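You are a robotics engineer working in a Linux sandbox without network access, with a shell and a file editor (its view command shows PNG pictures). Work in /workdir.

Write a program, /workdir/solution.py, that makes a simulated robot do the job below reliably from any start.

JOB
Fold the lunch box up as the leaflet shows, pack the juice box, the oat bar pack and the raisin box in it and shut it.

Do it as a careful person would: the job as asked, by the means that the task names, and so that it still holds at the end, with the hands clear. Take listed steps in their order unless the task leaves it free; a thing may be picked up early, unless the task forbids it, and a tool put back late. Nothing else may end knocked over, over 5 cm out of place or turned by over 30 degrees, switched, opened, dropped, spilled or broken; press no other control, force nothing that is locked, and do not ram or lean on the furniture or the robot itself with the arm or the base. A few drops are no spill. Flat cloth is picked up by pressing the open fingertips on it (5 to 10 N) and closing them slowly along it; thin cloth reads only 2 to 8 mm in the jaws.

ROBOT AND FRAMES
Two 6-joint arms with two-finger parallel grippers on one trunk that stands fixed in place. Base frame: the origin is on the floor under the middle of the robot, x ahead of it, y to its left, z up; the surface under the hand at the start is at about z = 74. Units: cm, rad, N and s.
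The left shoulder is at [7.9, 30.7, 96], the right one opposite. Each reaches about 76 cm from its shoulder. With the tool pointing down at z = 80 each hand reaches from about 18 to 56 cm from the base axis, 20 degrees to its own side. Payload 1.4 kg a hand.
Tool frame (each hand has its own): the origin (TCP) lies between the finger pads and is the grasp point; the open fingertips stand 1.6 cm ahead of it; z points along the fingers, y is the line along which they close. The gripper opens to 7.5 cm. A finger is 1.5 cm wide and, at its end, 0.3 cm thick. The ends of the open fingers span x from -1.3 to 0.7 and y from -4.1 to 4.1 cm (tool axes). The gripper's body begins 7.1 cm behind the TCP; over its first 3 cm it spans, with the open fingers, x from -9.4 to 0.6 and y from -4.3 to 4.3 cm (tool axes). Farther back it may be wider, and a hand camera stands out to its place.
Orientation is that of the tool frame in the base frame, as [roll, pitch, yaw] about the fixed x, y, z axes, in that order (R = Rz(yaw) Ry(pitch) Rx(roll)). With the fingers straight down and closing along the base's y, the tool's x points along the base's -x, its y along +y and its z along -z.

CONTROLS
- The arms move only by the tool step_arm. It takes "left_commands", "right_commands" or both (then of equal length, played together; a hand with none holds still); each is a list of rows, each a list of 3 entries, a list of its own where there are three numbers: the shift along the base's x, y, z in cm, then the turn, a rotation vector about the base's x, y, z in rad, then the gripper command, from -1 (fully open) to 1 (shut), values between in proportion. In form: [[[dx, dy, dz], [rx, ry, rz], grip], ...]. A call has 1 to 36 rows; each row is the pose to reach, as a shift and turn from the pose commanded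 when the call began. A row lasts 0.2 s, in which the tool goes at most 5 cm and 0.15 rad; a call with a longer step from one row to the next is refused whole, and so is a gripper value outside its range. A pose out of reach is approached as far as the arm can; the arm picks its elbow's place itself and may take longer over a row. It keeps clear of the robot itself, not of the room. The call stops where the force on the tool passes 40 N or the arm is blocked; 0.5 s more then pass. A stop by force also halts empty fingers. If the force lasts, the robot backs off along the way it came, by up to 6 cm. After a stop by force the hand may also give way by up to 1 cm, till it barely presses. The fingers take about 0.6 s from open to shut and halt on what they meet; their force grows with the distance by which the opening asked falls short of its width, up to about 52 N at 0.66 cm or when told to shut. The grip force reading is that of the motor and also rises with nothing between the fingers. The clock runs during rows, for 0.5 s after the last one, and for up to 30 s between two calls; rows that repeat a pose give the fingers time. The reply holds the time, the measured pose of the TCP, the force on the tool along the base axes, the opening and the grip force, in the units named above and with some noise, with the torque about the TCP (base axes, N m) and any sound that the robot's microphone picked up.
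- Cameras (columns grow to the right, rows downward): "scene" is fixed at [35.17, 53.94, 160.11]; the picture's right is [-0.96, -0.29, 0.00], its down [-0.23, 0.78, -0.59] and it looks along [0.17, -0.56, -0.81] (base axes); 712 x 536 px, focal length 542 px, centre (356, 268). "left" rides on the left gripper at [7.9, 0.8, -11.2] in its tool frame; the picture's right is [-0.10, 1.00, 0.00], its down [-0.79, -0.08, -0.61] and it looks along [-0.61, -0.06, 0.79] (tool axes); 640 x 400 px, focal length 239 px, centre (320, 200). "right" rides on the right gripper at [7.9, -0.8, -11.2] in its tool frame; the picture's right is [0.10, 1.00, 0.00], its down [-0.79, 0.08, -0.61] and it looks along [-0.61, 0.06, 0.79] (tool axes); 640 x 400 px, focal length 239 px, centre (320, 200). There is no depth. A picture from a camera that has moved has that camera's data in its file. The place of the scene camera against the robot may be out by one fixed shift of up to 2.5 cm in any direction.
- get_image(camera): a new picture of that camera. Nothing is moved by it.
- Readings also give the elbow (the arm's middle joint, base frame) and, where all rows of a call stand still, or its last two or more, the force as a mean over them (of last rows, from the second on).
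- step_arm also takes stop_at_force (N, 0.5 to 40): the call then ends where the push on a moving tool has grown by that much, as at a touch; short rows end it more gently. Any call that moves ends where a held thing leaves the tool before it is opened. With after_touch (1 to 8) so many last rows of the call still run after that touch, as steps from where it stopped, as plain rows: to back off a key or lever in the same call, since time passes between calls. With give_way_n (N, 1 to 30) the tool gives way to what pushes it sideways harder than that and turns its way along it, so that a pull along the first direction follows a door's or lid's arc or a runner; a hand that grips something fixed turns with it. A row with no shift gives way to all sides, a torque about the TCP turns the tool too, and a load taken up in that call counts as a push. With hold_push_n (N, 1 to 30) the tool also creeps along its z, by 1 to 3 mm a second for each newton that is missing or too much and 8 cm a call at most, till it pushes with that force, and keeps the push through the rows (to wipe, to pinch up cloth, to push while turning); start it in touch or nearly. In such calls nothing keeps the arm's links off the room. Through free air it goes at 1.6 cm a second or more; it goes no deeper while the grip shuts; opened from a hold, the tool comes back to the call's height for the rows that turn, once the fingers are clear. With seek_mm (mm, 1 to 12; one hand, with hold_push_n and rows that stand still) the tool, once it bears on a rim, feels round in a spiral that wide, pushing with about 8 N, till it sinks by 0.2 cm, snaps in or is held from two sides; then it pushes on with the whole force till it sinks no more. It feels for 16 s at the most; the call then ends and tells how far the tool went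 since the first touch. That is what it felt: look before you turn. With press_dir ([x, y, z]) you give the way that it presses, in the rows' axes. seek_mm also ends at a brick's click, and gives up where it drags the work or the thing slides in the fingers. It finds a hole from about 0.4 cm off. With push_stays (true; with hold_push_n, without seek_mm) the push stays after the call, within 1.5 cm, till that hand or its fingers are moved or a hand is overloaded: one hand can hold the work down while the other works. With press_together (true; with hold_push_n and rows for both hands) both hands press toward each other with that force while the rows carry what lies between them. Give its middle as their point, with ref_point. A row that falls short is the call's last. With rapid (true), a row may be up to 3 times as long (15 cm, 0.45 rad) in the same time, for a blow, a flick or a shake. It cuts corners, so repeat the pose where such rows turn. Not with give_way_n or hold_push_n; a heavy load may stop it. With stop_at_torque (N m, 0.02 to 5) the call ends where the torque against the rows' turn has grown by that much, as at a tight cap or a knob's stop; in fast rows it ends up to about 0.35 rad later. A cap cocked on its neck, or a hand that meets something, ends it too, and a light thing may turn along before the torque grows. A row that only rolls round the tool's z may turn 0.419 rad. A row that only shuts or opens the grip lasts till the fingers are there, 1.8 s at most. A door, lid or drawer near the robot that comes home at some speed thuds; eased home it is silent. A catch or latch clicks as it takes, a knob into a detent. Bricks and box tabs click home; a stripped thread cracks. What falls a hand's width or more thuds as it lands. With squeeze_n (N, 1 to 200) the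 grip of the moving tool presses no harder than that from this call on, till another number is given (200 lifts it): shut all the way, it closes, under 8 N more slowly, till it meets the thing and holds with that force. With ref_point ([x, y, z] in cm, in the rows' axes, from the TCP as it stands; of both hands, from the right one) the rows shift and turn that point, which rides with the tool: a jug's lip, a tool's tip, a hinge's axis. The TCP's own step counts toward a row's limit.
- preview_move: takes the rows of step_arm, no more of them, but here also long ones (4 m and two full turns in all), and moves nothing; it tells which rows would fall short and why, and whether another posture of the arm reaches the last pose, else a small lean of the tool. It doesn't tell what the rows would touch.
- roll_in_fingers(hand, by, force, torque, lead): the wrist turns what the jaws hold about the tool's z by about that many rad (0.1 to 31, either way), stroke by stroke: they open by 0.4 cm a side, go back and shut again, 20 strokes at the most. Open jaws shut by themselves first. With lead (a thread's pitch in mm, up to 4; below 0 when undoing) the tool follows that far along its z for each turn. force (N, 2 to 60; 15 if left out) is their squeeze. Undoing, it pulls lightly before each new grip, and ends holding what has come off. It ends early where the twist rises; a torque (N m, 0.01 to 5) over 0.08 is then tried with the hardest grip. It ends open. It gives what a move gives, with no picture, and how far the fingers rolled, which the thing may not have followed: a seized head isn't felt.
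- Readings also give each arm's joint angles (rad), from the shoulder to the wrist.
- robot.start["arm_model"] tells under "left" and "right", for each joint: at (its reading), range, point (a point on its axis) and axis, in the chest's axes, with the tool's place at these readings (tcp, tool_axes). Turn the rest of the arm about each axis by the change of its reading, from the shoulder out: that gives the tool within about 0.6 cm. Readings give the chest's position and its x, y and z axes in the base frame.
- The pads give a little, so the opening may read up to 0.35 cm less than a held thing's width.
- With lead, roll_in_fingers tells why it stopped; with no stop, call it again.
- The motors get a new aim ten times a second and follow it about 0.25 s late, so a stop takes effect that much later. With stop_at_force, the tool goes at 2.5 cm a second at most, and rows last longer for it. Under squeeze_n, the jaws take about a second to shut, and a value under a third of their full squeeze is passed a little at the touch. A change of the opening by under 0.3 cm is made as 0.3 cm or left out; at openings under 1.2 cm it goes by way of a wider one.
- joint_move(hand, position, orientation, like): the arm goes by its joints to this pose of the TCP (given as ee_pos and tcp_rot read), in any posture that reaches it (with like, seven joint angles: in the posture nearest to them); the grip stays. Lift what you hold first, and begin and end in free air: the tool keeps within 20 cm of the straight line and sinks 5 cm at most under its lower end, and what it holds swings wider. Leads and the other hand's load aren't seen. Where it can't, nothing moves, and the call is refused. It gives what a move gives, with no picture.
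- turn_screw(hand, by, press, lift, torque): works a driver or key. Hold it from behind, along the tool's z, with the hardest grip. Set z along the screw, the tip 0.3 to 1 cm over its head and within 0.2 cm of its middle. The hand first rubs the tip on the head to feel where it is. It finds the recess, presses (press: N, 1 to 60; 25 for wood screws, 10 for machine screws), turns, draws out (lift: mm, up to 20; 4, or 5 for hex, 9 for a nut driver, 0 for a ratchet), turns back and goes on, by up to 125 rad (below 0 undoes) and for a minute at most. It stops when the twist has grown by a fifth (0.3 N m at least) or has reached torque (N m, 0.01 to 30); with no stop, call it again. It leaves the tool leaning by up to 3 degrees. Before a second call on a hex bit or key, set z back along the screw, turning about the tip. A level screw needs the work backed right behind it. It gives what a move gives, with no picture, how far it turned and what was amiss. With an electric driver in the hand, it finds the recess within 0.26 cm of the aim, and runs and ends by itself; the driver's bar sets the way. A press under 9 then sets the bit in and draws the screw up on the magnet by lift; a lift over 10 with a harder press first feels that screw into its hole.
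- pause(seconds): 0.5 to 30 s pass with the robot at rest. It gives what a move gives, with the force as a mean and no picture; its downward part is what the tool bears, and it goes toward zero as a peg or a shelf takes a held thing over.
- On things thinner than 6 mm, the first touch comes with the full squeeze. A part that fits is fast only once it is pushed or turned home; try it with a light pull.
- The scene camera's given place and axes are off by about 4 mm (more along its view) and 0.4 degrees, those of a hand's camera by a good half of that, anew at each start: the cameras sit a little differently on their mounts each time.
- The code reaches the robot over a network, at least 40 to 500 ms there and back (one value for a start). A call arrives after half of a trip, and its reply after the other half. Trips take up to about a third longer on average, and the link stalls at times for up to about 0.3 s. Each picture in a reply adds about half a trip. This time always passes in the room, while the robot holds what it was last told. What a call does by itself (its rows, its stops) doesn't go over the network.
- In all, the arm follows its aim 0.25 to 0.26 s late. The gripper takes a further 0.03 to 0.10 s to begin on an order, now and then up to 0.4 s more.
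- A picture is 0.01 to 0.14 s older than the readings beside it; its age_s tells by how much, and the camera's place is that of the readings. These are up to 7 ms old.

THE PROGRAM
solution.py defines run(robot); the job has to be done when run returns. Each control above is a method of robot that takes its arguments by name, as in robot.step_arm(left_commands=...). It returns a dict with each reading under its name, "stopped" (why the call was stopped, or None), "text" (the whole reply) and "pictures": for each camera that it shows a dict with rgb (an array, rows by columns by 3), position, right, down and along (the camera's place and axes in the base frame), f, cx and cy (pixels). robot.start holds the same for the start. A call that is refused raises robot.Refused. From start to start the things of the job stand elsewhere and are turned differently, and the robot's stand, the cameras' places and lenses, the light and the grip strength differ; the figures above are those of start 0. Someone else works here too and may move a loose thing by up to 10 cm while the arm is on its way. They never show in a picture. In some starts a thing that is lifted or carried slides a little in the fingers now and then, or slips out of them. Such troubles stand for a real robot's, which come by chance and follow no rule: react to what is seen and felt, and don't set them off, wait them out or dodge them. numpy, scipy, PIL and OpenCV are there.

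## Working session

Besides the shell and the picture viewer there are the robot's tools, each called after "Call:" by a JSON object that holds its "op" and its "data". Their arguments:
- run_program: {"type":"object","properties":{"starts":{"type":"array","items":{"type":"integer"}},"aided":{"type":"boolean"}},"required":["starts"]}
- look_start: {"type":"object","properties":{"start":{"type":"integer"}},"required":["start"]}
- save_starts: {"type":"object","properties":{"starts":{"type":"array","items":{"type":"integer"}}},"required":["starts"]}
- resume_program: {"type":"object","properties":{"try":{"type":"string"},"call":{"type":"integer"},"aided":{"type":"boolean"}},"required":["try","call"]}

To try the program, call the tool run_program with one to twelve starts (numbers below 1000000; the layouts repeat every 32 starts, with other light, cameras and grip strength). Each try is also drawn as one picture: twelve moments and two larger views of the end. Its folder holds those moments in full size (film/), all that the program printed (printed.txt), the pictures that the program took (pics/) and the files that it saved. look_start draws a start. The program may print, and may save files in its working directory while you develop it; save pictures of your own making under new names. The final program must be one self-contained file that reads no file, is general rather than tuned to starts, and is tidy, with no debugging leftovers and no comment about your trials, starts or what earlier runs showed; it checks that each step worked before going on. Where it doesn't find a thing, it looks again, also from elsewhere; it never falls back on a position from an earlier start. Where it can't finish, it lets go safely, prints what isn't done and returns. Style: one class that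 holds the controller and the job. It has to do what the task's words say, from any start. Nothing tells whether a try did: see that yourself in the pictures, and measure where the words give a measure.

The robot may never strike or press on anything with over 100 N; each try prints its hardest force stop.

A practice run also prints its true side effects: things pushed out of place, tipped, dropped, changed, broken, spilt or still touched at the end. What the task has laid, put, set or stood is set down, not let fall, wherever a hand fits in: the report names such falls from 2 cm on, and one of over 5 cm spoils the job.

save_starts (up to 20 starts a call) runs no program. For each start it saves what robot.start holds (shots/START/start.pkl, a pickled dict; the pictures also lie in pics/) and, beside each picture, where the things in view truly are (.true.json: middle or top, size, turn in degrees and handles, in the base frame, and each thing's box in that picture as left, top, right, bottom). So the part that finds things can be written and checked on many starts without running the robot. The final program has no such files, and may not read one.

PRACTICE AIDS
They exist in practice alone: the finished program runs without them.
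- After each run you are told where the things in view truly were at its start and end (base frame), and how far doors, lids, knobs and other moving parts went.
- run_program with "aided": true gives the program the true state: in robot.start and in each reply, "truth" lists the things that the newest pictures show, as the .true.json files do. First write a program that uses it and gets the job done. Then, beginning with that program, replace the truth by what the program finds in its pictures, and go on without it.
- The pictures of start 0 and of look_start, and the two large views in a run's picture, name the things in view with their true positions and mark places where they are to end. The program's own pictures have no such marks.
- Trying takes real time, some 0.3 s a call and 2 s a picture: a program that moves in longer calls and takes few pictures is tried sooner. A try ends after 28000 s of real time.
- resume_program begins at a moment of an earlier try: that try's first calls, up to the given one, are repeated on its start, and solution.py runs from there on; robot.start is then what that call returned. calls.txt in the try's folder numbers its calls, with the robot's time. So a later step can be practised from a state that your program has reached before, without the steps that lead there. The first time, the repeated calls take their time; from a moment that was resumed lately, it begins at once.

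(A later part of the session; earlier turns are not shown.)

```bash
cd /workdir; cut -c1-170 runs/097_start177/log.txt | head -90; grep -E "lift_lid" runs/097_start177/trace.txt | head -8 | cut -c1-150
```

```text
== 12 the back wall call 334 t 0 real 1349 cpu 2
 look 336 r 282/323 box [36.6  0.1 -9.4] (36.7 0.1 -10.0 t0) 
 look 340 r 291/325 box [38.7 -0.1 -0.2] (38.8 0.1 0.0 t0) 
 look 342 r 280/318 box [38.7 -0.1 -0.2] (38.8 0.1 0.0 t0) 
 look 346 l 251/292 box [38.8 -0.1 -0.2] (38.8 0.0 0.0 t0) 
   ! 348 {'left ': 'row 16 (row 16: the arm would meet the other arm; short by 0.6 cm and 0.052 rad)'}
Trouble with the back wall: left hand out of reach, approached as far as the arm can: row 16 (row 16: the arm would meet the other arm; short by 0.6 cm and 0.052 rad)
 decide 358 True [38.9 -0.1 -0.1] (38.8 -0.1 0.0) Ef+=94(89.6) B=8(7.4) L=-2(-1.9)
 look 360 r 305/333 box [38.8 -0.1 -0.2] (38.8 -0.1 0.0 t0) Ef+=94(90)
 look 364 l 272/326 box [38.8 -0.2 -0.3] (38.8 0.0 0.0 t0) Ef+=95(90)
   ! 366 {'left ': 'row 15 (row 15: the arm would meet the other arm; short by 0.3 cm and 0.035 rad)'}
Trouble with the back wall: left hand out of reach, approached as far as the arm can: row 15 (row 15: the arm would meet the other arm; short by 0.3 cm and 0.035 rad)
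 decide 376 True [38.9 -0.1 -0.1] (38.8 0.0 0.0) Ef+=95(89.6) B=8(7.4) L=-2(-2.2)
 look 378 r 292/323 box [38.8 -0.1 -0.2] (38.8 0.0 0.0 t0) Ef+=95(90)
 look 382 l 274/322 box [38.8 -0.1 -0.2] (38.8 0.0 0.0 t0) Ef+=95(90)
   ! 384 {'left ': 'row 16 (row 16: the arm would meet the other arm; short by 1.0 cm and 0.07 rad)'}
Trouble with the back wall: left hand out of reach, approached as far as the arm can: row 16 (row 16: the arm would meet the other arm; short by 1.0 cm and 0.07 rad)
 decide 394 True [38.9 -0.1 -0.2] (38.8 -0.1 0.0) Ef+=95(89.6) B=6(6.3) L=-2(-3.0)
 look 396 r 301/333 box [38.9 -0.1 -0.2] (38.8 -0.1 0.0 t0) Ef+=95(90)
 look 400 l 259/312 box [38.9 -0.2 -0.3] (38.8 -0.1 0.0 t0) Ef+=95(90) R=84(87)
   ! 402 {'left ': 'row 16 (row 16: the arm would meet the other arm; short by 0.9 cm and 0.07 rad)'}
Trouble with the back wall: left hand out of reach, approached as far as the arm can: row 16 (row 16: the arm would meet the other arm; short by 0.9 cm and 0.07 rad)
 decide 412 True [39.  -0.2 -0.3] (38.8 -0.1 0.0) Ef+=95(89.6) R=81(86.6) I=98(92.7) B=8(7.3) L=-2(-2.3)
 look 414 r 294/322 box [38.9 -0.2 -0.3] (38.8 -0.1 0.0 t0) Ef+=95(90) R=81(87) I=98(93)
 look 418 l 267/318 box [38.9 -0.2 -0.4] (38.8 -0.2 0.0 t0) Ef+=95(90) R=81(87) I=99(93)
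   ! 420 {'left ': 'row 16 (row 16: the arm would meet the other arm; short by 0.9 cm and 0.07 rad)'}
Trouble with the back wall: left hand out of reach, approached as far as the arm can: row 16 (row 16: the arm would meet the other arm; short by 0.9 cm and 0.07 rad)
Not done: the back wall
 peek 425 back (38.8 -0.2 0.0 t0) Ef-=90 Eb-=90 Eb+=91 F=90 R=86 I=93 B=7 L=-2 W-=90 W+=89 Fl=64
== d0_-8  call 425 t 1274 real 2020 cpu 89
 sight 427 j [ 42.4 -35.9  89.4   1.5] miss 0.15 (42.3 -35.6 75.5 yaw 89.0 t0)
 sight 429 j [  42.1  -36.1 -270.     1.5] miss 0.15 (42.3 -35.6 75.5 yaw 89.0 t0)
  DROP juice box -8 -> [  2.3 -14.7   1.5] yaw -109.0 tilt 180
Trouble with drop juice box: test drop
 decide 443 True [38.9 -0.3 -0.3] (38.8 -0.2 0.0) Ef+=95(89.6) R=78(86.3) I=101(93.0)
 sight 445 j [ 41.1 -15.4  70.4   1.5] miss 0.20 (41.1 -14.9 75.5 yaw -109.0 t180)
 sight 447 j [ 41.3 -14.9  71.2   1.5] miss 0.17 (41.1 -14.9 75.5 yaw -109.0 t180)
 sight 449 j [ 41.2 -15.1  72.    1.5] miss 0.14 (41.1 -14.9 75.5 yaw -109.0 t180)
 look 453 r 165/222 box [38.9 -0.3 -0.2] (38.8 -0.2 0.0 t0) Ef+=96(90) R=79(86) I=101(93)
 sight 458 j [43.3 -0.7 90.   1.5] miss 0.08 (43.0 -0.6 75.7 yaw -91.0 t180)
  END juice box [ 4.1 -0.3  1.7] yaw -91.0 tilt 180 laid True
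== d0_-5  call 458 t 1360 real 2154 cpu 101
 sight 460 j [43.3 -0.7 89.8  1.5] miss 0.08 (43.0 -0.6 75.7 yaw -91.0 t180)
 sight 462 j [43.3 -0.7 89.7  1.5] miss 0.08 (43.0 -0.6 75.7 yaw -91.0 t180)
 sight 470 j [39.1 -0.7 89.7  1.5] miss 0.09 (38.8 -0.6 75.7 yaw -91.0 t180)
 sight 479 j [  42.4  -36.1 -269.6    1.5] miss 0.16 (42.3 -35.8 75.7 yaw -90.0 t180)
 sight 481 j [  42.1  -36.2 -268.5    1.5] miss 0.18 (42.3 -35.8 75.7 yaw -90.0 t180)
  DROP juice box -5 -> [ 2.6 -5.   7.9] yaw -91.0 tilt 178
Trouble with drop juice box: test drop
 decide 495 True [34.9 -0.4  1.3] (34.8 -0.4 1.0) Ef+=95(89.6) R=77(86.4) I=102(93.0)
 sight 497 j [46.  -5.1 46.3  4.1] miss 2.28 (41.5 -5.3 81.9 yaw -91.0 t178)
 sight 499 j [  42.7   -4.4 -243.1    4.5] miss 0.76 (41.5 -5.3 81.9 yaw -91.0 t178)
 sight 501 j [ 43.7  -5.5 -78.7   3.8] miss 0.82 (41.5 -5.3 81.9 yaw -91.0 t178)
 sight 503 j [  44.2   -1.4 -250.5    3.2] miss 0.46 (41.5 -5.3 81.9 yaw -91.0 t178)
 sight 505 j [ 42.9  -4.8 -63.4   4.3] miss 1.01 (41.5 -5.3 81.9 yaw -91.0 t178)
 sight 507 j [  43.7   -5.6 -259.1    3.8] miss 0.80 (41.5 -5.3 81.9 yaw -91.0 t178)
 sight 509 j [  43.8   -5.6 -259.1    3.8] miss 0.80 (41.5 -5.3 81.9 yaw -91.0 t178)
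 sight 511 j [  43.4   -4.3 -243.1    4.3] miss 0.80 (41.5 -5.3 81.9 yaw -91.0 t178)
 sight 513 j [ 49.   -0.7 -84.6   2.6] miss 0.29 (41.5 -5.3 81.9 yaw -91.0 t178)
 sight 515 j [  42.7   -4.5 -238.9    4.6] miss 0.76 (41.5 -5.3 81.9 yaw -91.0 t178)
 sight 517 j [ 43.8  -5.6 -79.2   3.8] miss 0.81 (41.5 -5.3 81.9 yaw -91.0 t178)
 sight 519 j [  41.7    0.7 -253.4    4.4] miss 0.75 (41.5 -5.3 81.9 yaw -91.0 t178)
 sight 521 j [  42.8   -4.6 -238.7    4.6] miss 0.79 (41.5 -5.3 81.9 yaw -91.0 t178)
 sight 523 j [ 43.8  -5.6 -78.9   3.8] miss 0.83 (41.5 -5.3 81.9 yaw -91.0 t178)
 sight 525 j [  44.1   -1.6 -247.4    3.5] miss 0.45 (41.5 -5.3 81.9 yaw -91.0 t178)
 sight 527 j [ 43.   -4.8 -63.4   4.3] miss 1.01 (41.5 -5.3 81.9 yaw -91.0 t178)
 sight 529 j [ 43.7  -5.6 -78.9   3.8] miss 0.82 (41.5 -5.3 81.9 yaw -91.0 t178)
 sight 531 j [  43.7   -5.6 -259.2    3.8] miss 0.81 (41.5 -5.3 81.9 yaw -91.0 t178)
 sight 533 j [  43.4   -4.2 -243.1    4.3] miss 0.88 (41.5 -5.3 81.9 yaw -91.0 t178)
 sight 535 j [ 49.4  -0.4 -83.1   2.4] miss 0.28 (41.5 -5.3 81.9 yaw -91.0 t178)
 sight 537 j [ 42.8  -4.5 -59.    4.6] miss 0.81 (41.5 -5.3 81.9 yaw -91.0 t178)
 sight 539 j [  43.8   -5.6 -259.1    3.8] miss 0.82 (41.5 -5.3 81.9 yaw -91.0 t178)
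 sight 541 j [  41.7    0.6 -253.3    4.4] miss 0.75 (41.5 -5.3 81.9 yaw -91.0 t178)
 sight 543 j [  43.8   -5.6 -259.     3.8] miss 0.81 (41.5 -5.3 81.9 yaw -91.0 t178)
 sight 545 j [  38.4   -5.4 -149.1    4.1] miss 1.25 (41.5 -5.3 81.9 yaw -91.0 t178)
Trouble with drop juice box: the juice box is not where it was
 decide 554 True [34.9 -0.6  1.4] (34.8 -0.4 1.0) Ef+=96(89.6) R=75(86.4) I=104(93.0)
 sight 556 j [  42.9   -4.4 -239.1    4.6] miss 0.82 (41.5 -5.3 81.9 yaw -91.0 t178)
 sight 558 j [ 43.8  -5.6 -79.    3.8] miss 0.81 (41.5 -5.3 81.9 yaw -91.0 t178)
 sight 560 j [  44.2   -1.4 -250.9    3.2] miss 0.44 (41.5 -5.3 81.9 yaw -91.0 t178)
 sight 562 j [  43.    -4.8 -243.6    4.3] miss 1.00 (41.5 -5.3 81.9 yaw -91.0 t178)
 sight 564 j [  43.7   -5.6 -258.9    3.8] miss 0.82 (41.5 -5.3 81.9 yaw -91.0 t178)
 sight 566 j [  43.8   -5.6 -258.9    3.8] miss 0.82 (41.5 -5.3 81.9 yaw -91.0 t178)
 sight 568 j [  43.4   -4.4 -243.7    4.2] miss 0.70 (41.5 -5.3 81.9 yaw -91.0 t178)
 sight 570 j [  50.5    0.4 -263.1    1.5] miss 0.41 (41.5 -5.3 81.9 yaw -91.0 t178)
 sight 572 j [ 42.9  -3.5 -49.    4.7] miss 0.50 (41.5 -5.3 81.9 yaw -91.0 t178)
 sight 574 j [  43.8   -5.5 -258.8    3.8] miss 0.83 (41.5 -5.3 81.9 yaw -91.0 t178)
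 sight 576 j [ 41.7   0.6 -73.1   4.4] miss 0.75 (41.5 -5.3 81.9 yaw -91.0 t178)
 sight 578 j [  43.8   -5.6 -258.8    3.8] miss 0.81 (41.5 -5.3 81.9 yaw -91.0 t178)
 sight 580 j [  38.8   -4.2 -103.2    3.7] miss 0.59 (41.5 -5.3 81.9 yaw -91.0 t178)
345 970 lift_lid l 20 aim [-8.2 20.3  9.1] push [0. 0. 0.] err [ 0.1 -0.1  0. ] F [-0.3, 0.4, 0.1] w 3.89
347 976 lift_lid l 12 aim [-8.2 20.3  3.1] push [0. 0. 0.] err [-0.2 -0.2 -0. ] F [-0.9, 0.2, 0.5] w 0.17
348 980 lift_lid l 28 aim [-8.3 13.4 11.8] push [0. 0. 0.] err [0. 0. 0.] F [-2.6, 4.1, -0.8] w 0.17
363 1039 lift_lid l 19 aim [-8.3 19.9 10.6] push [0. 0. 0.] err [ 0.  -0.2 -0. ] F [1.1, -0.2, 0.7] w 3.98
365 1045 lift_lid l 12 aim [-8.3 19.9  4.6] push [0. 0. 0.] err [-0.2 -0.2 -0.2] F [-0.4, -0.3, -0.5] w 0.15
366 1049 lift_lid l 28 aim [-8.4 13.5 11.7] push [0. 0. 0.] err [0. 0. 0.] F [-1.9, 3.5, 0.5] w 0.15
381 1108 lift_lid l 19 aim [-8.3 19.9 10.6] push [0. 0. 0.] err [-0.  -0.1  0. ] F [-0.3, -0.2, 1.0] w 4.0
383 1114 lift_lid l 12 aim [-8.3 19.9  4.6] push [0. 0. 0.] err [-0.1 -0.2 -0.1] F [-0.2, -0.1, 0.4] w 0.17
```

```bash
cd /workdir; cut -c1-150 runs/097_start177/log.txt | tail -n +91 | awk '/^ sight/{n++; if(n>3) next} !/^ sight/{n=0} !/^ decide|^ look/{print}' | head -130
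```

```text
Trouble with drop juice box: the juice box is not in the jaws
 sight 594 j [46.3 -4.4 80.   1.5] miss 0.20 (45.9 -4.8 76.1 yaw -97.0 t90)
 sight 596 j [ 46.   -4.9 -96.5   2.1] miss 0.16 (45.9 -4.8 76.1 yaw -97.0 t90)
 sight 605 j [  35.6    0.5 -102.     2.2] miss 0.07 (35.3 0.5 76.3 yaw -102.0 t90)
  END juice box [ 4.6 -0.2  2.3] yaw -102.0 tilt 90 laid True
== d1_-7.5  call 605 t 1741 real 2776 cpu 188
 sight 607 o [  53.3  -31.4 -230.1    0.9] miss 0.29 (53.0 -31.1 74.9 yaw 130.0 t0)
 sight 609 o [  53.3  -31.3 -229.5    0.9] miss 0.20 (53.0 -31.1 74.9 yaw 130.0 t0)
  DROP oat bar pack -7.5 -> [-1.5 -8.3  4.9] yaw -103.0 tilt 59
Trouble with drop oat bar pack: test drop
 sight 625 o None (27.6 -6.0 78.9 yaw -103.0 t59)
 sight 627 o [29.4 -5.5 81.2  4.7] miss 1.42 (27.6 -6.0 78.9 yaw -103.0 t59)
 sight 629 o [  27.5   -6.2 -102.3    5.1] miss 0.10 (27.6 -6.0 78.9 yaw -103.0 t59)
Trouble with drop oat bar pack: the oat bar pack is not in the jaws
 sight 646 o [26.8 -7.  68.   5.5] miss 0.19 (27.6 -6.0 78.9 yaw -103.0 t59)
 sight 648 o [  26.9   -7.  -113.1    5.5] miss 0.20 (27.6 -6.0 78.9 yaw -103.0 t59)
 sight 650 o [28.2 -4.6 72.7  2.9] miss 0.17 (27.6 -6.0 78.9 yaw -103.0 t59)
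Trouble with drop oat bar pack: the oat bar pack can't be gripped where it lies
 sight 661 o [27.5 -6.1 79.2  5.1] miss 0.07 (27.6 -6.0 78.9 yaw -103.0 t59)
 sight 663 o [27.3 -6.5 77.2  5.3] miss 0.18 (27.6 -6.0 78.9 yaw -103.0 t59)
 sight 665 o [28.  -4.4 70.2  2.6] miss 0.21 (27.6 -6.0 78.9 yaw -103.0 t59)
Trouble with drop oat bar pack: the oat bar pack can't be gripped where it lies
 sight 676 o [27.4 -6.1 79.7  5.2] miss 0.08 (27.6 -6.0 78.9 yaw -103.0 t59)
 sight 678 o [  27.2   -6.7 -105.5    5.4] miss 0.19 (27.6 -6.0 78.9 yaw -103.0 t59)
 sight 680 o [  28.1   -4.4 -110.7    2.7] miss 0.21 (27.6 -6.0 78.9 yaw -103.0 t59)
Trouble with drop oat bar pack: the oat bar pack can't be gripped where it lies
GAVE UP
  END oat bar pack [-1.8 -8.6  4.9] yaw -103.0 tilt 59 laid False
== d1_-4  call 683 t 1937 real 3061 cpu 220
 sight 685 o [29.2 -3.4 64.3  0.9] miss 1.10 (27.6 -6.0 78.9 yaw -103.0 t59)
 sight 687 o [29.9 -1.  78.4  0.9] miss 2.86 (27.6 -6.0 78.9 yaw -103.0 t59)
 sight 689 o [30.9 -6.8  8.5  0.9] miss 0.60 (27.6 -6.0 78.9 yaw -103.0 t59)
   ! 745 {'stopped': 'stopped in row 2 (right hand): the force on the tool passed its limit at 40 N (the readings are from after the stop);
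Trouble with drop oat bar pack: stopped in row 2 (right hand): the force on the tool passed its limit at 40 N (the readings are from after the stop); 
 sight 756 o None (11.9 -11.8 5.5 yaw 46.0 t0)
 sight 758 o None (11.9 -11.8 5.5 yaw 46.0 t0)
 sight 760 o None (11.9 -11.8 5.5 yaw 46.0 t0)
Trouble with drop oat bar pack: the oat bar pack was not found
 sight 783 o None (11.9 -11.8 5.5 yaw 46.0 t0)
 sight 785 o None (11.9 -11.8 5.5 yaw 46.0 t0)
 sight 787 o [  33.4   -3.7 -196.6    5.4] miss 0.96 (11.9 -11.8 5.5 yaw 46.0 t0)
Trouble with drop oat bar pack: the oat bar pack is not in the jaws
 sight 815 o None (11.9 -11.8 5.5 yaw 46.0 t0)
 sight 817 o None (11.9 -11.8 5.5 yaw 46.0 t0)
 sight 819 o None (11.9 -11.8 5.5 yaw 46.0 t0)
Trouble with drop oat bar pack: the oat bar pack was not found
 sight 860 o None (11.9 -11.8 5.5 yaw 46.0 t0)
 sight 862 o None (11.9 -11.8 5.5 yaw 46.0 t0)
 sight 864 o None (11.9 -11.8 5.5 yaw 46.0 t0)
Trouble with drop oat bar pack: the oat bar pack was not found
GAVE UP
  END oat bar pack [-15.4 -19.7 -68.5] yaw 46.0 tilt 0 laid False
== d2_-7  call 879 t 2371 real 3736 cpu 268
 sight 881 r [ 35.9 -27.7  36.1   1. ] miss 0.14 (35.8 -27.6 75.0 yaw -145.0 t0)
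 sight 883 r [ 35.8 -27.8  36.1   1. ] miss 0.14 (35.8 -27.6 75.0 yaw -145.0 t0)
   ! 887 {'heard': 'thud'}
  DROP raisin box -7 -> [  7.3 -37.1 -73. ] yaw -155.0 tilt 180
Trouble with drop raisin box: test drop
 sight 899 r None (29.5 -34.3 1.0 yaw -155.0 t180)
 sight 901 r None (29.5 -34.3 1.0 yaw -155.0 t180)
 sight 903 r [  26.1   -4.9 -254.7    3.4] miss 1.83 (29.5 -34.3 1.0 yaw -155.0 t180)
Trouble with drop raisin box: the raisin box is not where it was
 sight 954 r None (29.5 -34.3 1.0 yaw -155.0 t180)
 sight 956 r None (29.5 -34.3 1.0 yaw -155.0 t180)
 sight 958 r [  26.1   -4.9 -253.7    3.4] miss 1.80 (29.5 -34.3 1.0 yaw -155.0 t180)
Trouble with drop raisin box: the raisin box is not in the jaws
 sight 1017 r None (29.5 -34.3 1.0 yaw -155.0 t180)
 sight 1019 r None (29.5 -34.3 1.0 yaw -155.0 t180)
 sight 1021 r [  26.    -5.  -253.6    3.4] miss 1.80 (29.5 -34.3 1.0 yaw -155.0 t180)
Trouble with drop raisin box: the raisin box is not in the jaws
 sight 1080 r None (29.5 -34.3 1.0 yaw -155.0 t180)
 sight 1082 r None (29.5 -34.3 1.0 yaw -155.0 t180)
 sight 1084 r [  26.1   -5.  -253.5    3.4] miss 1.83 (29.5 -34.3 1.0 yaw -155.0 t180)
Trouble with drop raisin box: the raisin box is not in the jaws
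GAVE UP
  END raisin box [  7.3 -37.1 -73. ] yaw -155.0 tilt 180 laid False
== d2_-0.5  call 1135 t 2998 real 4748 cpu 402
 sight 1137 r None (29.5 -34.3 1.0 yaw -155.0 t180)
 sight 1139 r None (29.5 -34.3 1.0 yaw -155.0 t180)
 sight 1141 r [ 26.5  -6.3 -68.2   1. ] miss 2.71 (29.5 -34.3 1.0 yaw -155.0 t180)
Trouble with drop raisin box: the raisin box is not where it was
 sight 1192 r None (29.5 -34.3 1.0 yaw -155.0 t180)
 sight 1194 r None (29.5 -34.3 1.0 yaw -155.0 t180)
 sight 1196 r [  26.    -4.9 -253.4    3.4] miss 1.81 (29.5 -34.3 1.0 yaw -155.0 t180)
Trouble with drop raisin box: the raisin box is not where it was
 sight 1247 r None (29.5 -34.3 1.0 yaw -155.0 t180)
 sight 1249 r None (29.5 -34.3 1.0 yaw -155.0 t180)
 sight 1251 r [  26.    -5.  -253.4    3.4] miss 1.80 (29.5 -34.3 1.0 yaw -155.0 t180)
Trouble with drop raisin box: the raisin box is not in the jaws
 sight 1310 r None (29.5 -34.3 1.0 yaw -155.0 t180)
 sight 1312 r None (29.5 -34.3 1.0 yaw -155.0 t180)
 sight 1314 r [  26.2   -5.3 -247.7    3.6] miss 1.79 (29.5 -34.3 1.0 yaw -155.0 t180)
Trouble with drop raisin box: the raisin box is not in the jaws
 sight 1373 r None (29.5 -34.3 1.0 yaw -155.0 t180)
 sight 1375 r None (29.5 -34.3 1.0 yaw -155.0 t180)
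 sight 1377 r [  26.    -4.9 -253.5    3.4] miss 1.79 (29.5 -34.3 1.0 yaw -155.0 t180)
Trouble with drop raisin box: the raisin box is not in the jaws
GAVE UP
  END raisin box [  7.4 -37.  -73. ] yaw -155.0 tilt 180 laid False
== 16 shutting the lid call 1428 t 3693 real 5877 cpu 539
   ! 1442 {'left ': 'row 16 (row 16: the arm would meet the other arm; short by 0.8 cm and 0.07 rad)'}
Trouble with shutting the lid: left hand out of reach, approached as far as the arm can: row 16 (row 16: the arm would meet the other arm; short by 0.
   ! 1460 {'left ': 'row 15 (row 15: the arm would meet the other arm; short by 0.3 cm and 0.035 rad)'}
Trouble with shutting the lid: left hand out of reach, approached as far as the arm can: row 15 (row 15: the arm would meet the other arm; short by 0.
   ! 1478 {'left ': 'row 15 (row 15: the arm would meet the other arm; short by 0.3 cm and 0.035 rad)'}
Trouble with shutting the lid: left hand out of reach, approached as far as the arm can: row 15 (row 15: the arm would meet the other arm; short by 0.
   ! 1496 {'left ': 'row 16 (row 16: the arm would meet the other arm; short by 1.0 cm and 0.07 rad)'}
Trouble with shutting the lid: left hand out of reach, approached as far as the arm can: row 16 (row 16: the arm would meet the other arm; short by 1.
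   ! 1514 {'left ': 'row 16 (row 16: the arm would meet the other arm; short by 0.9 cm and 0.07 rad)'}
Trouble with shutting the lid: left hand out of reach, approached as far as the arm can: row 16 (row 16: the arm would meet the other arm; short by 0.
Not done: shutting the lid
```

View /workdir/runs/097_start177/film.png

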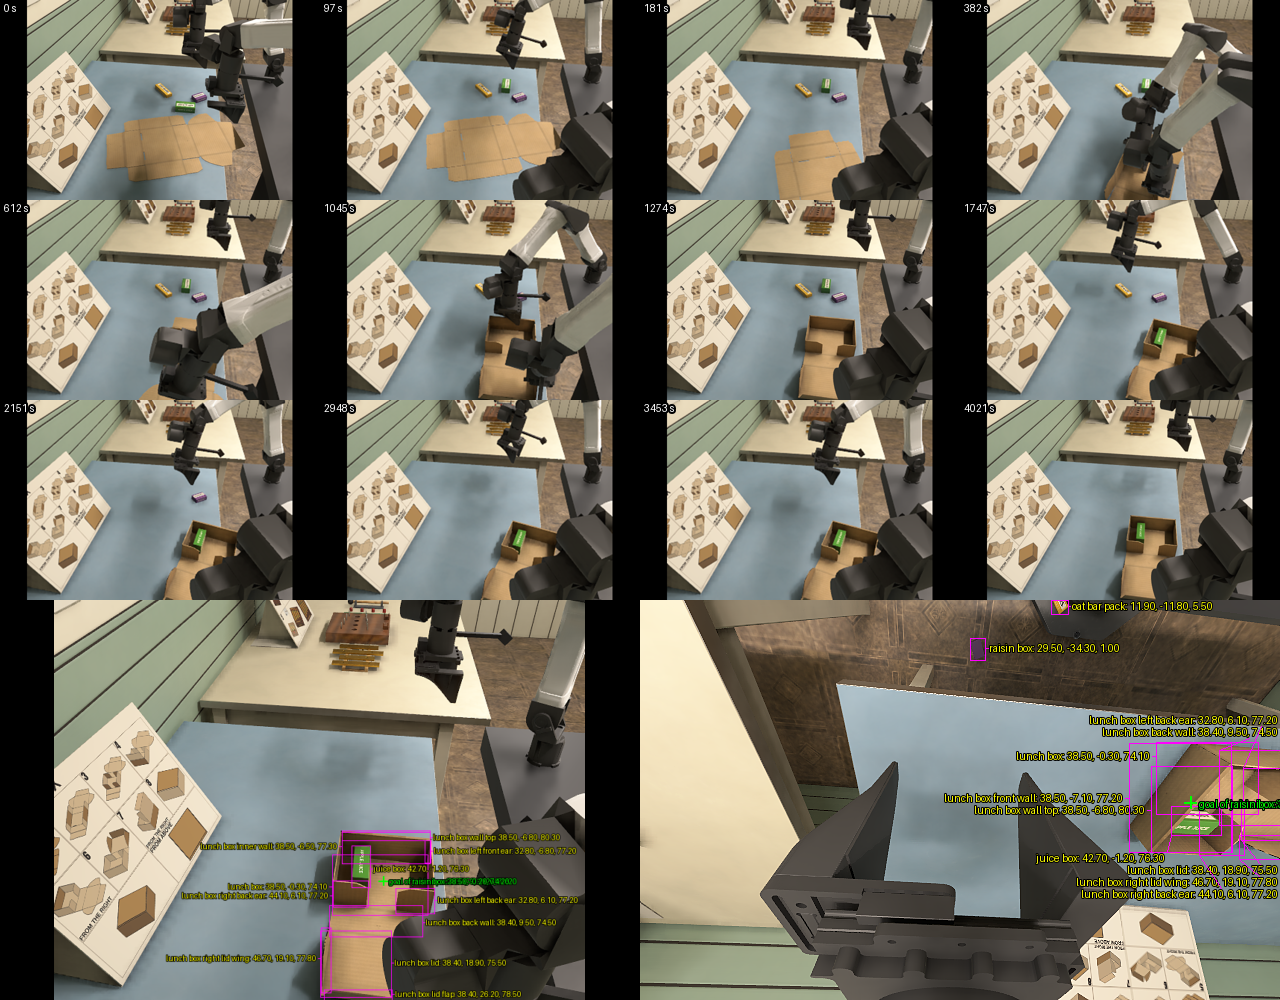

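```bash
cd /workdir; awk '($1>=458 && $1<=484)||($1>=580 && $1<=640)||($1>=738 && $1<=747)||/^# +(sight|look)/&&(($3>=458&&$3<=484)||($3>=582&&$3<=640)||($3>=736&&$3<=747))' runs/097_start177/trace.txt | grep -E "^[0-9#]" | grep -v -E "park|inspect|retreat|sight_at" | cut -c1-150 | head -70
```

```text
#  sight 458 j [43.3 -0.7 90.   1.5] miss 0.08 (43.0 -0.6 75.7 yaw -91.0 t180)
#  sight 460 j [43.3 -0.7 89.8  1.5] miss 0.08 (43.0 -0.6 75.7 yaw -91.0 t180)
#  sight 462 j [43.3 -0.7 89.7  1.5] miss 0.08 (43.0 -0.6 75.7 yaw -91.0 t180)
463 1371 draw_pack r 22 aim [ 4.4 -0.4  9. ] push [0. 0. 0.] err [-0.  0.  0.] F [-0.1, 0.6, 0.5] w 0.0
464 1372 press r 2 aim [ 4.4 -0.4  4.5] push [0. 0. 0.] err [ 0. -0. -0.] F [2.4, 2.8, -0.6] w 0.0
465 1373 press r 2 aim [ 4.4 -0.4  3. ] push [0. 0. 0.] err [-0.  0.  0.] F [0.0, 0.6, 0.5] w 0.0
466 1374 press r 1 aim [ 4.4 -0.4  3. ] push [-0. -0. -5.] err [-0.1 -0.  -0.2] F [-1.1, -0.2, 4.4] w 0.0
467 1376 drag r 7 aim [0. 0. 3.] push [-2.2  0.2 -5. ] err [-0.2 -0.1 -0.1] F [3.2, 0.4, 4.1] w 0.0
468 1378 let_go r 7 aim [ 0.  0. 10.] push [0. 0. 0.] err [ 0.1 -0.2 -0.1] F [0.0, -0.6, 0.1] w 0.0
#  sight 470 j [39.1 -0.7 89.7  1.5] miss 0.09 (38.8 -0.6 75.7 yaw -91.0 t180)
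471 1389 pick r 20 aim [ 0.2 -0.4  8.1] push [0. 0. 0.] err [ 0.1 -0.   0.2] F [0.1, 0.2, 0.6] w 7.5
472 1392 pick r 11 aim [ 0.2 -0.4  1.1] push [0. 0. 0.] err [-0.1  0.   0.1] F [0.2, 0.3, 0.5] w 5.83
473 1395 pick r 8 aim [ 0.2 -0.4  1.1] push [0. 0. 0.] err [-0.1  0.  -0.2] F [-0.2, -0.3, -0.1] w 4.18
474 1400 set_down r 22 aim [  3.7 -35.7   5.3] push [0. 0. 0.] err [-0.1 -0.2 -0.3] F [-0.5, 0.3, -0.7] w 4.18
475 1402 set_down r 9 aim [  3.7 -35.7   1.1] push [0. 0. 0.] err [-0.2 -0.2 -0.2] F [-0.6, 0.2, -0.4] w 4.18
476 1404 leave_pack r 6 aim [  3.7 -35.7   1.1] push [0. 0. 0.] err [-0.2 -0.1 -0.3] F [-2.7, 0.4, 0.0] w 6.17
477 1407 leave_pack r 9 aim [  3.7 -35.7  11.1] push [0. 0. 0.] err [ 0.1 -0.1 -0.1] F [0.3, -0.3, -0.2] w 7.46
#  sight 479 j [  42.4  -36.1 -269.6    1.5] miss 0.16 (42.3 -35.8 75.7 yaw -90.0 t180)
480 1417 pick r 21 aim [  3.6 -35.8   8.1] push [0. 0. 0.] err [-0.1 -0.1 -0.1] F [0.3, 1.0, -0.4] w 7.46
#  sight 481 j [  42.1  -36.2 -268.5    1.5] miss 0.18 (42.3 -35.8 75.7 yaw -90.0 t180)
482 1420 pick r 11 aim [  3.4 -35.9   1.1] push [0. 0. 0.] err [-0.  -0.1  0.1] F [-0.3, 0.7, 0.1] w 7.46
483 1424 pick r 8 aim [  3.4 -35.9   1.1] push [0. 0. 0.] err [ 0.  -0.1 -0.1] F [0.7, 0.4, 0.1] w 4.18
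484 1429 lay_in r 19 aim [ 3.  -5.   9.3] push [0. 0. 0.] err [-0.2 -0.3 -0.3] F [-2.8, -1.7, -1.5] w 4.18
581 1674 pick r 10 aim [ 3.7 -3.7 10.3] push [0. 0. 0.] err [ 0.1 -0.1 -0.1] F [1.3, 1.8, 1.0] w 7.45
582 1676 pick r 7 aim [ 3.7 -3.7  3.3] push [0. 0. 0.] err [ 0.9 -0.2  0.2] F [0.2, -0.5, -0.4] w 5.76
583 1681 pick r 8 aim [ 3.7 -3.7  3.3] push [0. 0. 0.] err [-0.1 -0.1 -0.3] F [0.6, 0.3, 0.7] w 0.15
#  sight 594 j [46.3 -4.4 80.   1.5] miss 0.20 (45.9 -4.8 76.1 yaw -97.0 t90)
595 1714 pick r 13 aim [16.4 -2.3  8.1] push [0. 0. 0.] err [ 0.  -0.1  0. ] F [-0.7, 0.4, 1.0] w 7.46
#  sight 596 j [ 46.   -4.9 -96.5   2.1] miss 0.16 (45.9 -4.8 76.1 yaw -97.0 t90)
597 1718 pick r 7 aim [16.3 -3.   1.7] push [0. 0. 0.] err [ 0.  -0.1  0. ] F [-4.1, -1.6, 0.7] w 7.46
598 1723 pick r 8 aim [16.3 -3.   1.7] push [0. 0. 0.] err [ 0.  -0.2 -0.2] F [-0.2, 0.7, 0.2] w 2.98
599 1726 lay_in r 13 aim [ 3.3 -0.4  9.9] push [0. 0. 0.] err [-0.3 -0.3 -0.5] F [1.7, 1.1, -1.2] w 2.98
#  look 600 r 152/222 box [ 30.9   1.7 -12.8] (31.2 2.0 -13.0 t0) Ef+=94(90) R=70(88) I=109(91)
601 1732 lay_in r 13 aim [ 4.4 -0.4  2.1] push [0. 0. 0.] err [-0.1 -0.4 -0.1] F [-1.9, -0.2, 1.0] w 2.98
602 1734 leave_pack r 5 aim [ 4.4 -0.4  2.1] push [0. 0. 0.] err [ 0.1 -0.   0. ] F [0.2, -1.0, 0.9] w 3.76
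603 1736 leave_pack r 10 aim [ 4.4 -0.4 12.1] push [0. 0. 0.] err [ 0.2 -0.2 -0.2] F [-0.4, 1.3, -1.0] w 7.5
#  sight 605 j [  35.6    0.5 -102.     2.2] miss 0.07 (35.3 0.5 76.3 yaw -102.0 t90)
#  sight 607 o [  53.3  -31.4 -230.1    0.9] miss 0.29 (53.0 -31.1 74.9 yaw 130.0 t0)
608 1750 pick r 14 aim [ 29.2 -27.4   7.5] push [0. 0. 0.] err [-0.   0.1 -0. ] F [0.1, -0.9, 0.6] w 7.5
#  sight 609 o [  53.3  -31.3 -229.5    0.9] miss 0.20 (53.0 -31.1 74.9 yaw 130.0 t0)
610 1753 pick r 11 aim [ 29.2 -27.2   0.5] push [0. 0. 0.] err [ 0.1 -0.1  0.1] F [-0.6, 0.7, 0.6] w 7.5
611 1758 pick r 8 aim [ 29.2 -27.2   0.5] push [0. 0. 0.] err [-0.1 -0.  -0.2] F [-0.1, -0.8, -0.3] w 3.16
612 1764 lay_in r 25 aim [-1.4 -7.5  8.7] push [0. 0. 0.] err [ 0.  -0.1 -0. ] F [-0.4, 0.9, -0.6] w 3.16
613 1766 lay_in r 7 aim [-1.4 -7.5  8.7] push [0. 0. 0.] err [-0.1 -0.1 -0.1] F [-0.1, 0.0, -0.8] w 3.81
#  sight 625 o None (27.6 -6.0 78.9 yaw -103.0 t59)
#  sight 627 o [29.4 -5.5 81.2  4.7] miss 1.42 (27.6 -6.0 78.9 yaw -103.0 t59)
#  sight 629 o [  27.5   -6.2 -102.3    5.1] miss 0.10 (27.6 -6.0 78.9 yaw -103.0 t59)
#  sight 631 o [27.  -6.7 69.8  5.4] miss 0.19 (27.6 -6.0 78.9 yaw -103.0 t59)
632 1811 pick r 10 aim [-2.3 -9.6 12. ] push [0. 0. 0.] err [ 0.1 -0.1  0.1] F [0.3, 1.2, 0.1] w 7.5
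#  sight 633 o [27.2 -7.7 75.3  5.3] miss 0.19 (27.6 -6.0 78.9 yaw -103.0 t59)
634 1814 pick r 7 aim [ -1.9 -10.4   4.9] push [0. 0. 0.] err [ 0.  -0.2  0. ] F [0.4, 0.5, -1.1] w 7.5
635 1820 pick r 8 aim [ -1.9 -10.4   4.9] push [0. 0. 0.] err [-0.  -0.2 -0.2] F [-0.1, -0.8, -0.4] w 0.03
#  sight 737 o [29.7 -0.6 78.5  0.9] miss 3.64 (27.2 -6.2 78.8 yaw -103.0 t55)
#  sight 739 o [29.4 -6.6 24.5  0.9] miss 1.34 (27.2 -6.2 78.8 yaw -103.0 t55)
#  sight 741 o [28.5 -3.6 70.4  0.9] miss 1.07 (27.2 -6.2 78.8 yaw -103.0 t55)
#  sight 743 o [  29.3   -6.7 -155.1    0.9] miss 1.50 (27.2 -6.2 78.8 yaw -103.0 t55)
744 2058 draw_pack r 13 aim [-1.8 -6.1  7.8] push [0. 0. 0.] err [-0.1 -0.2  0.4] F [-0.4, -0.9, 4.5] w 0.0
745 2060 press r 2 aim [-1.4 -6.5  5.9] push [0. 0. 0.] err [0. 0. 0.] F [0.5, 0.7, 0.0] w 0.0
```

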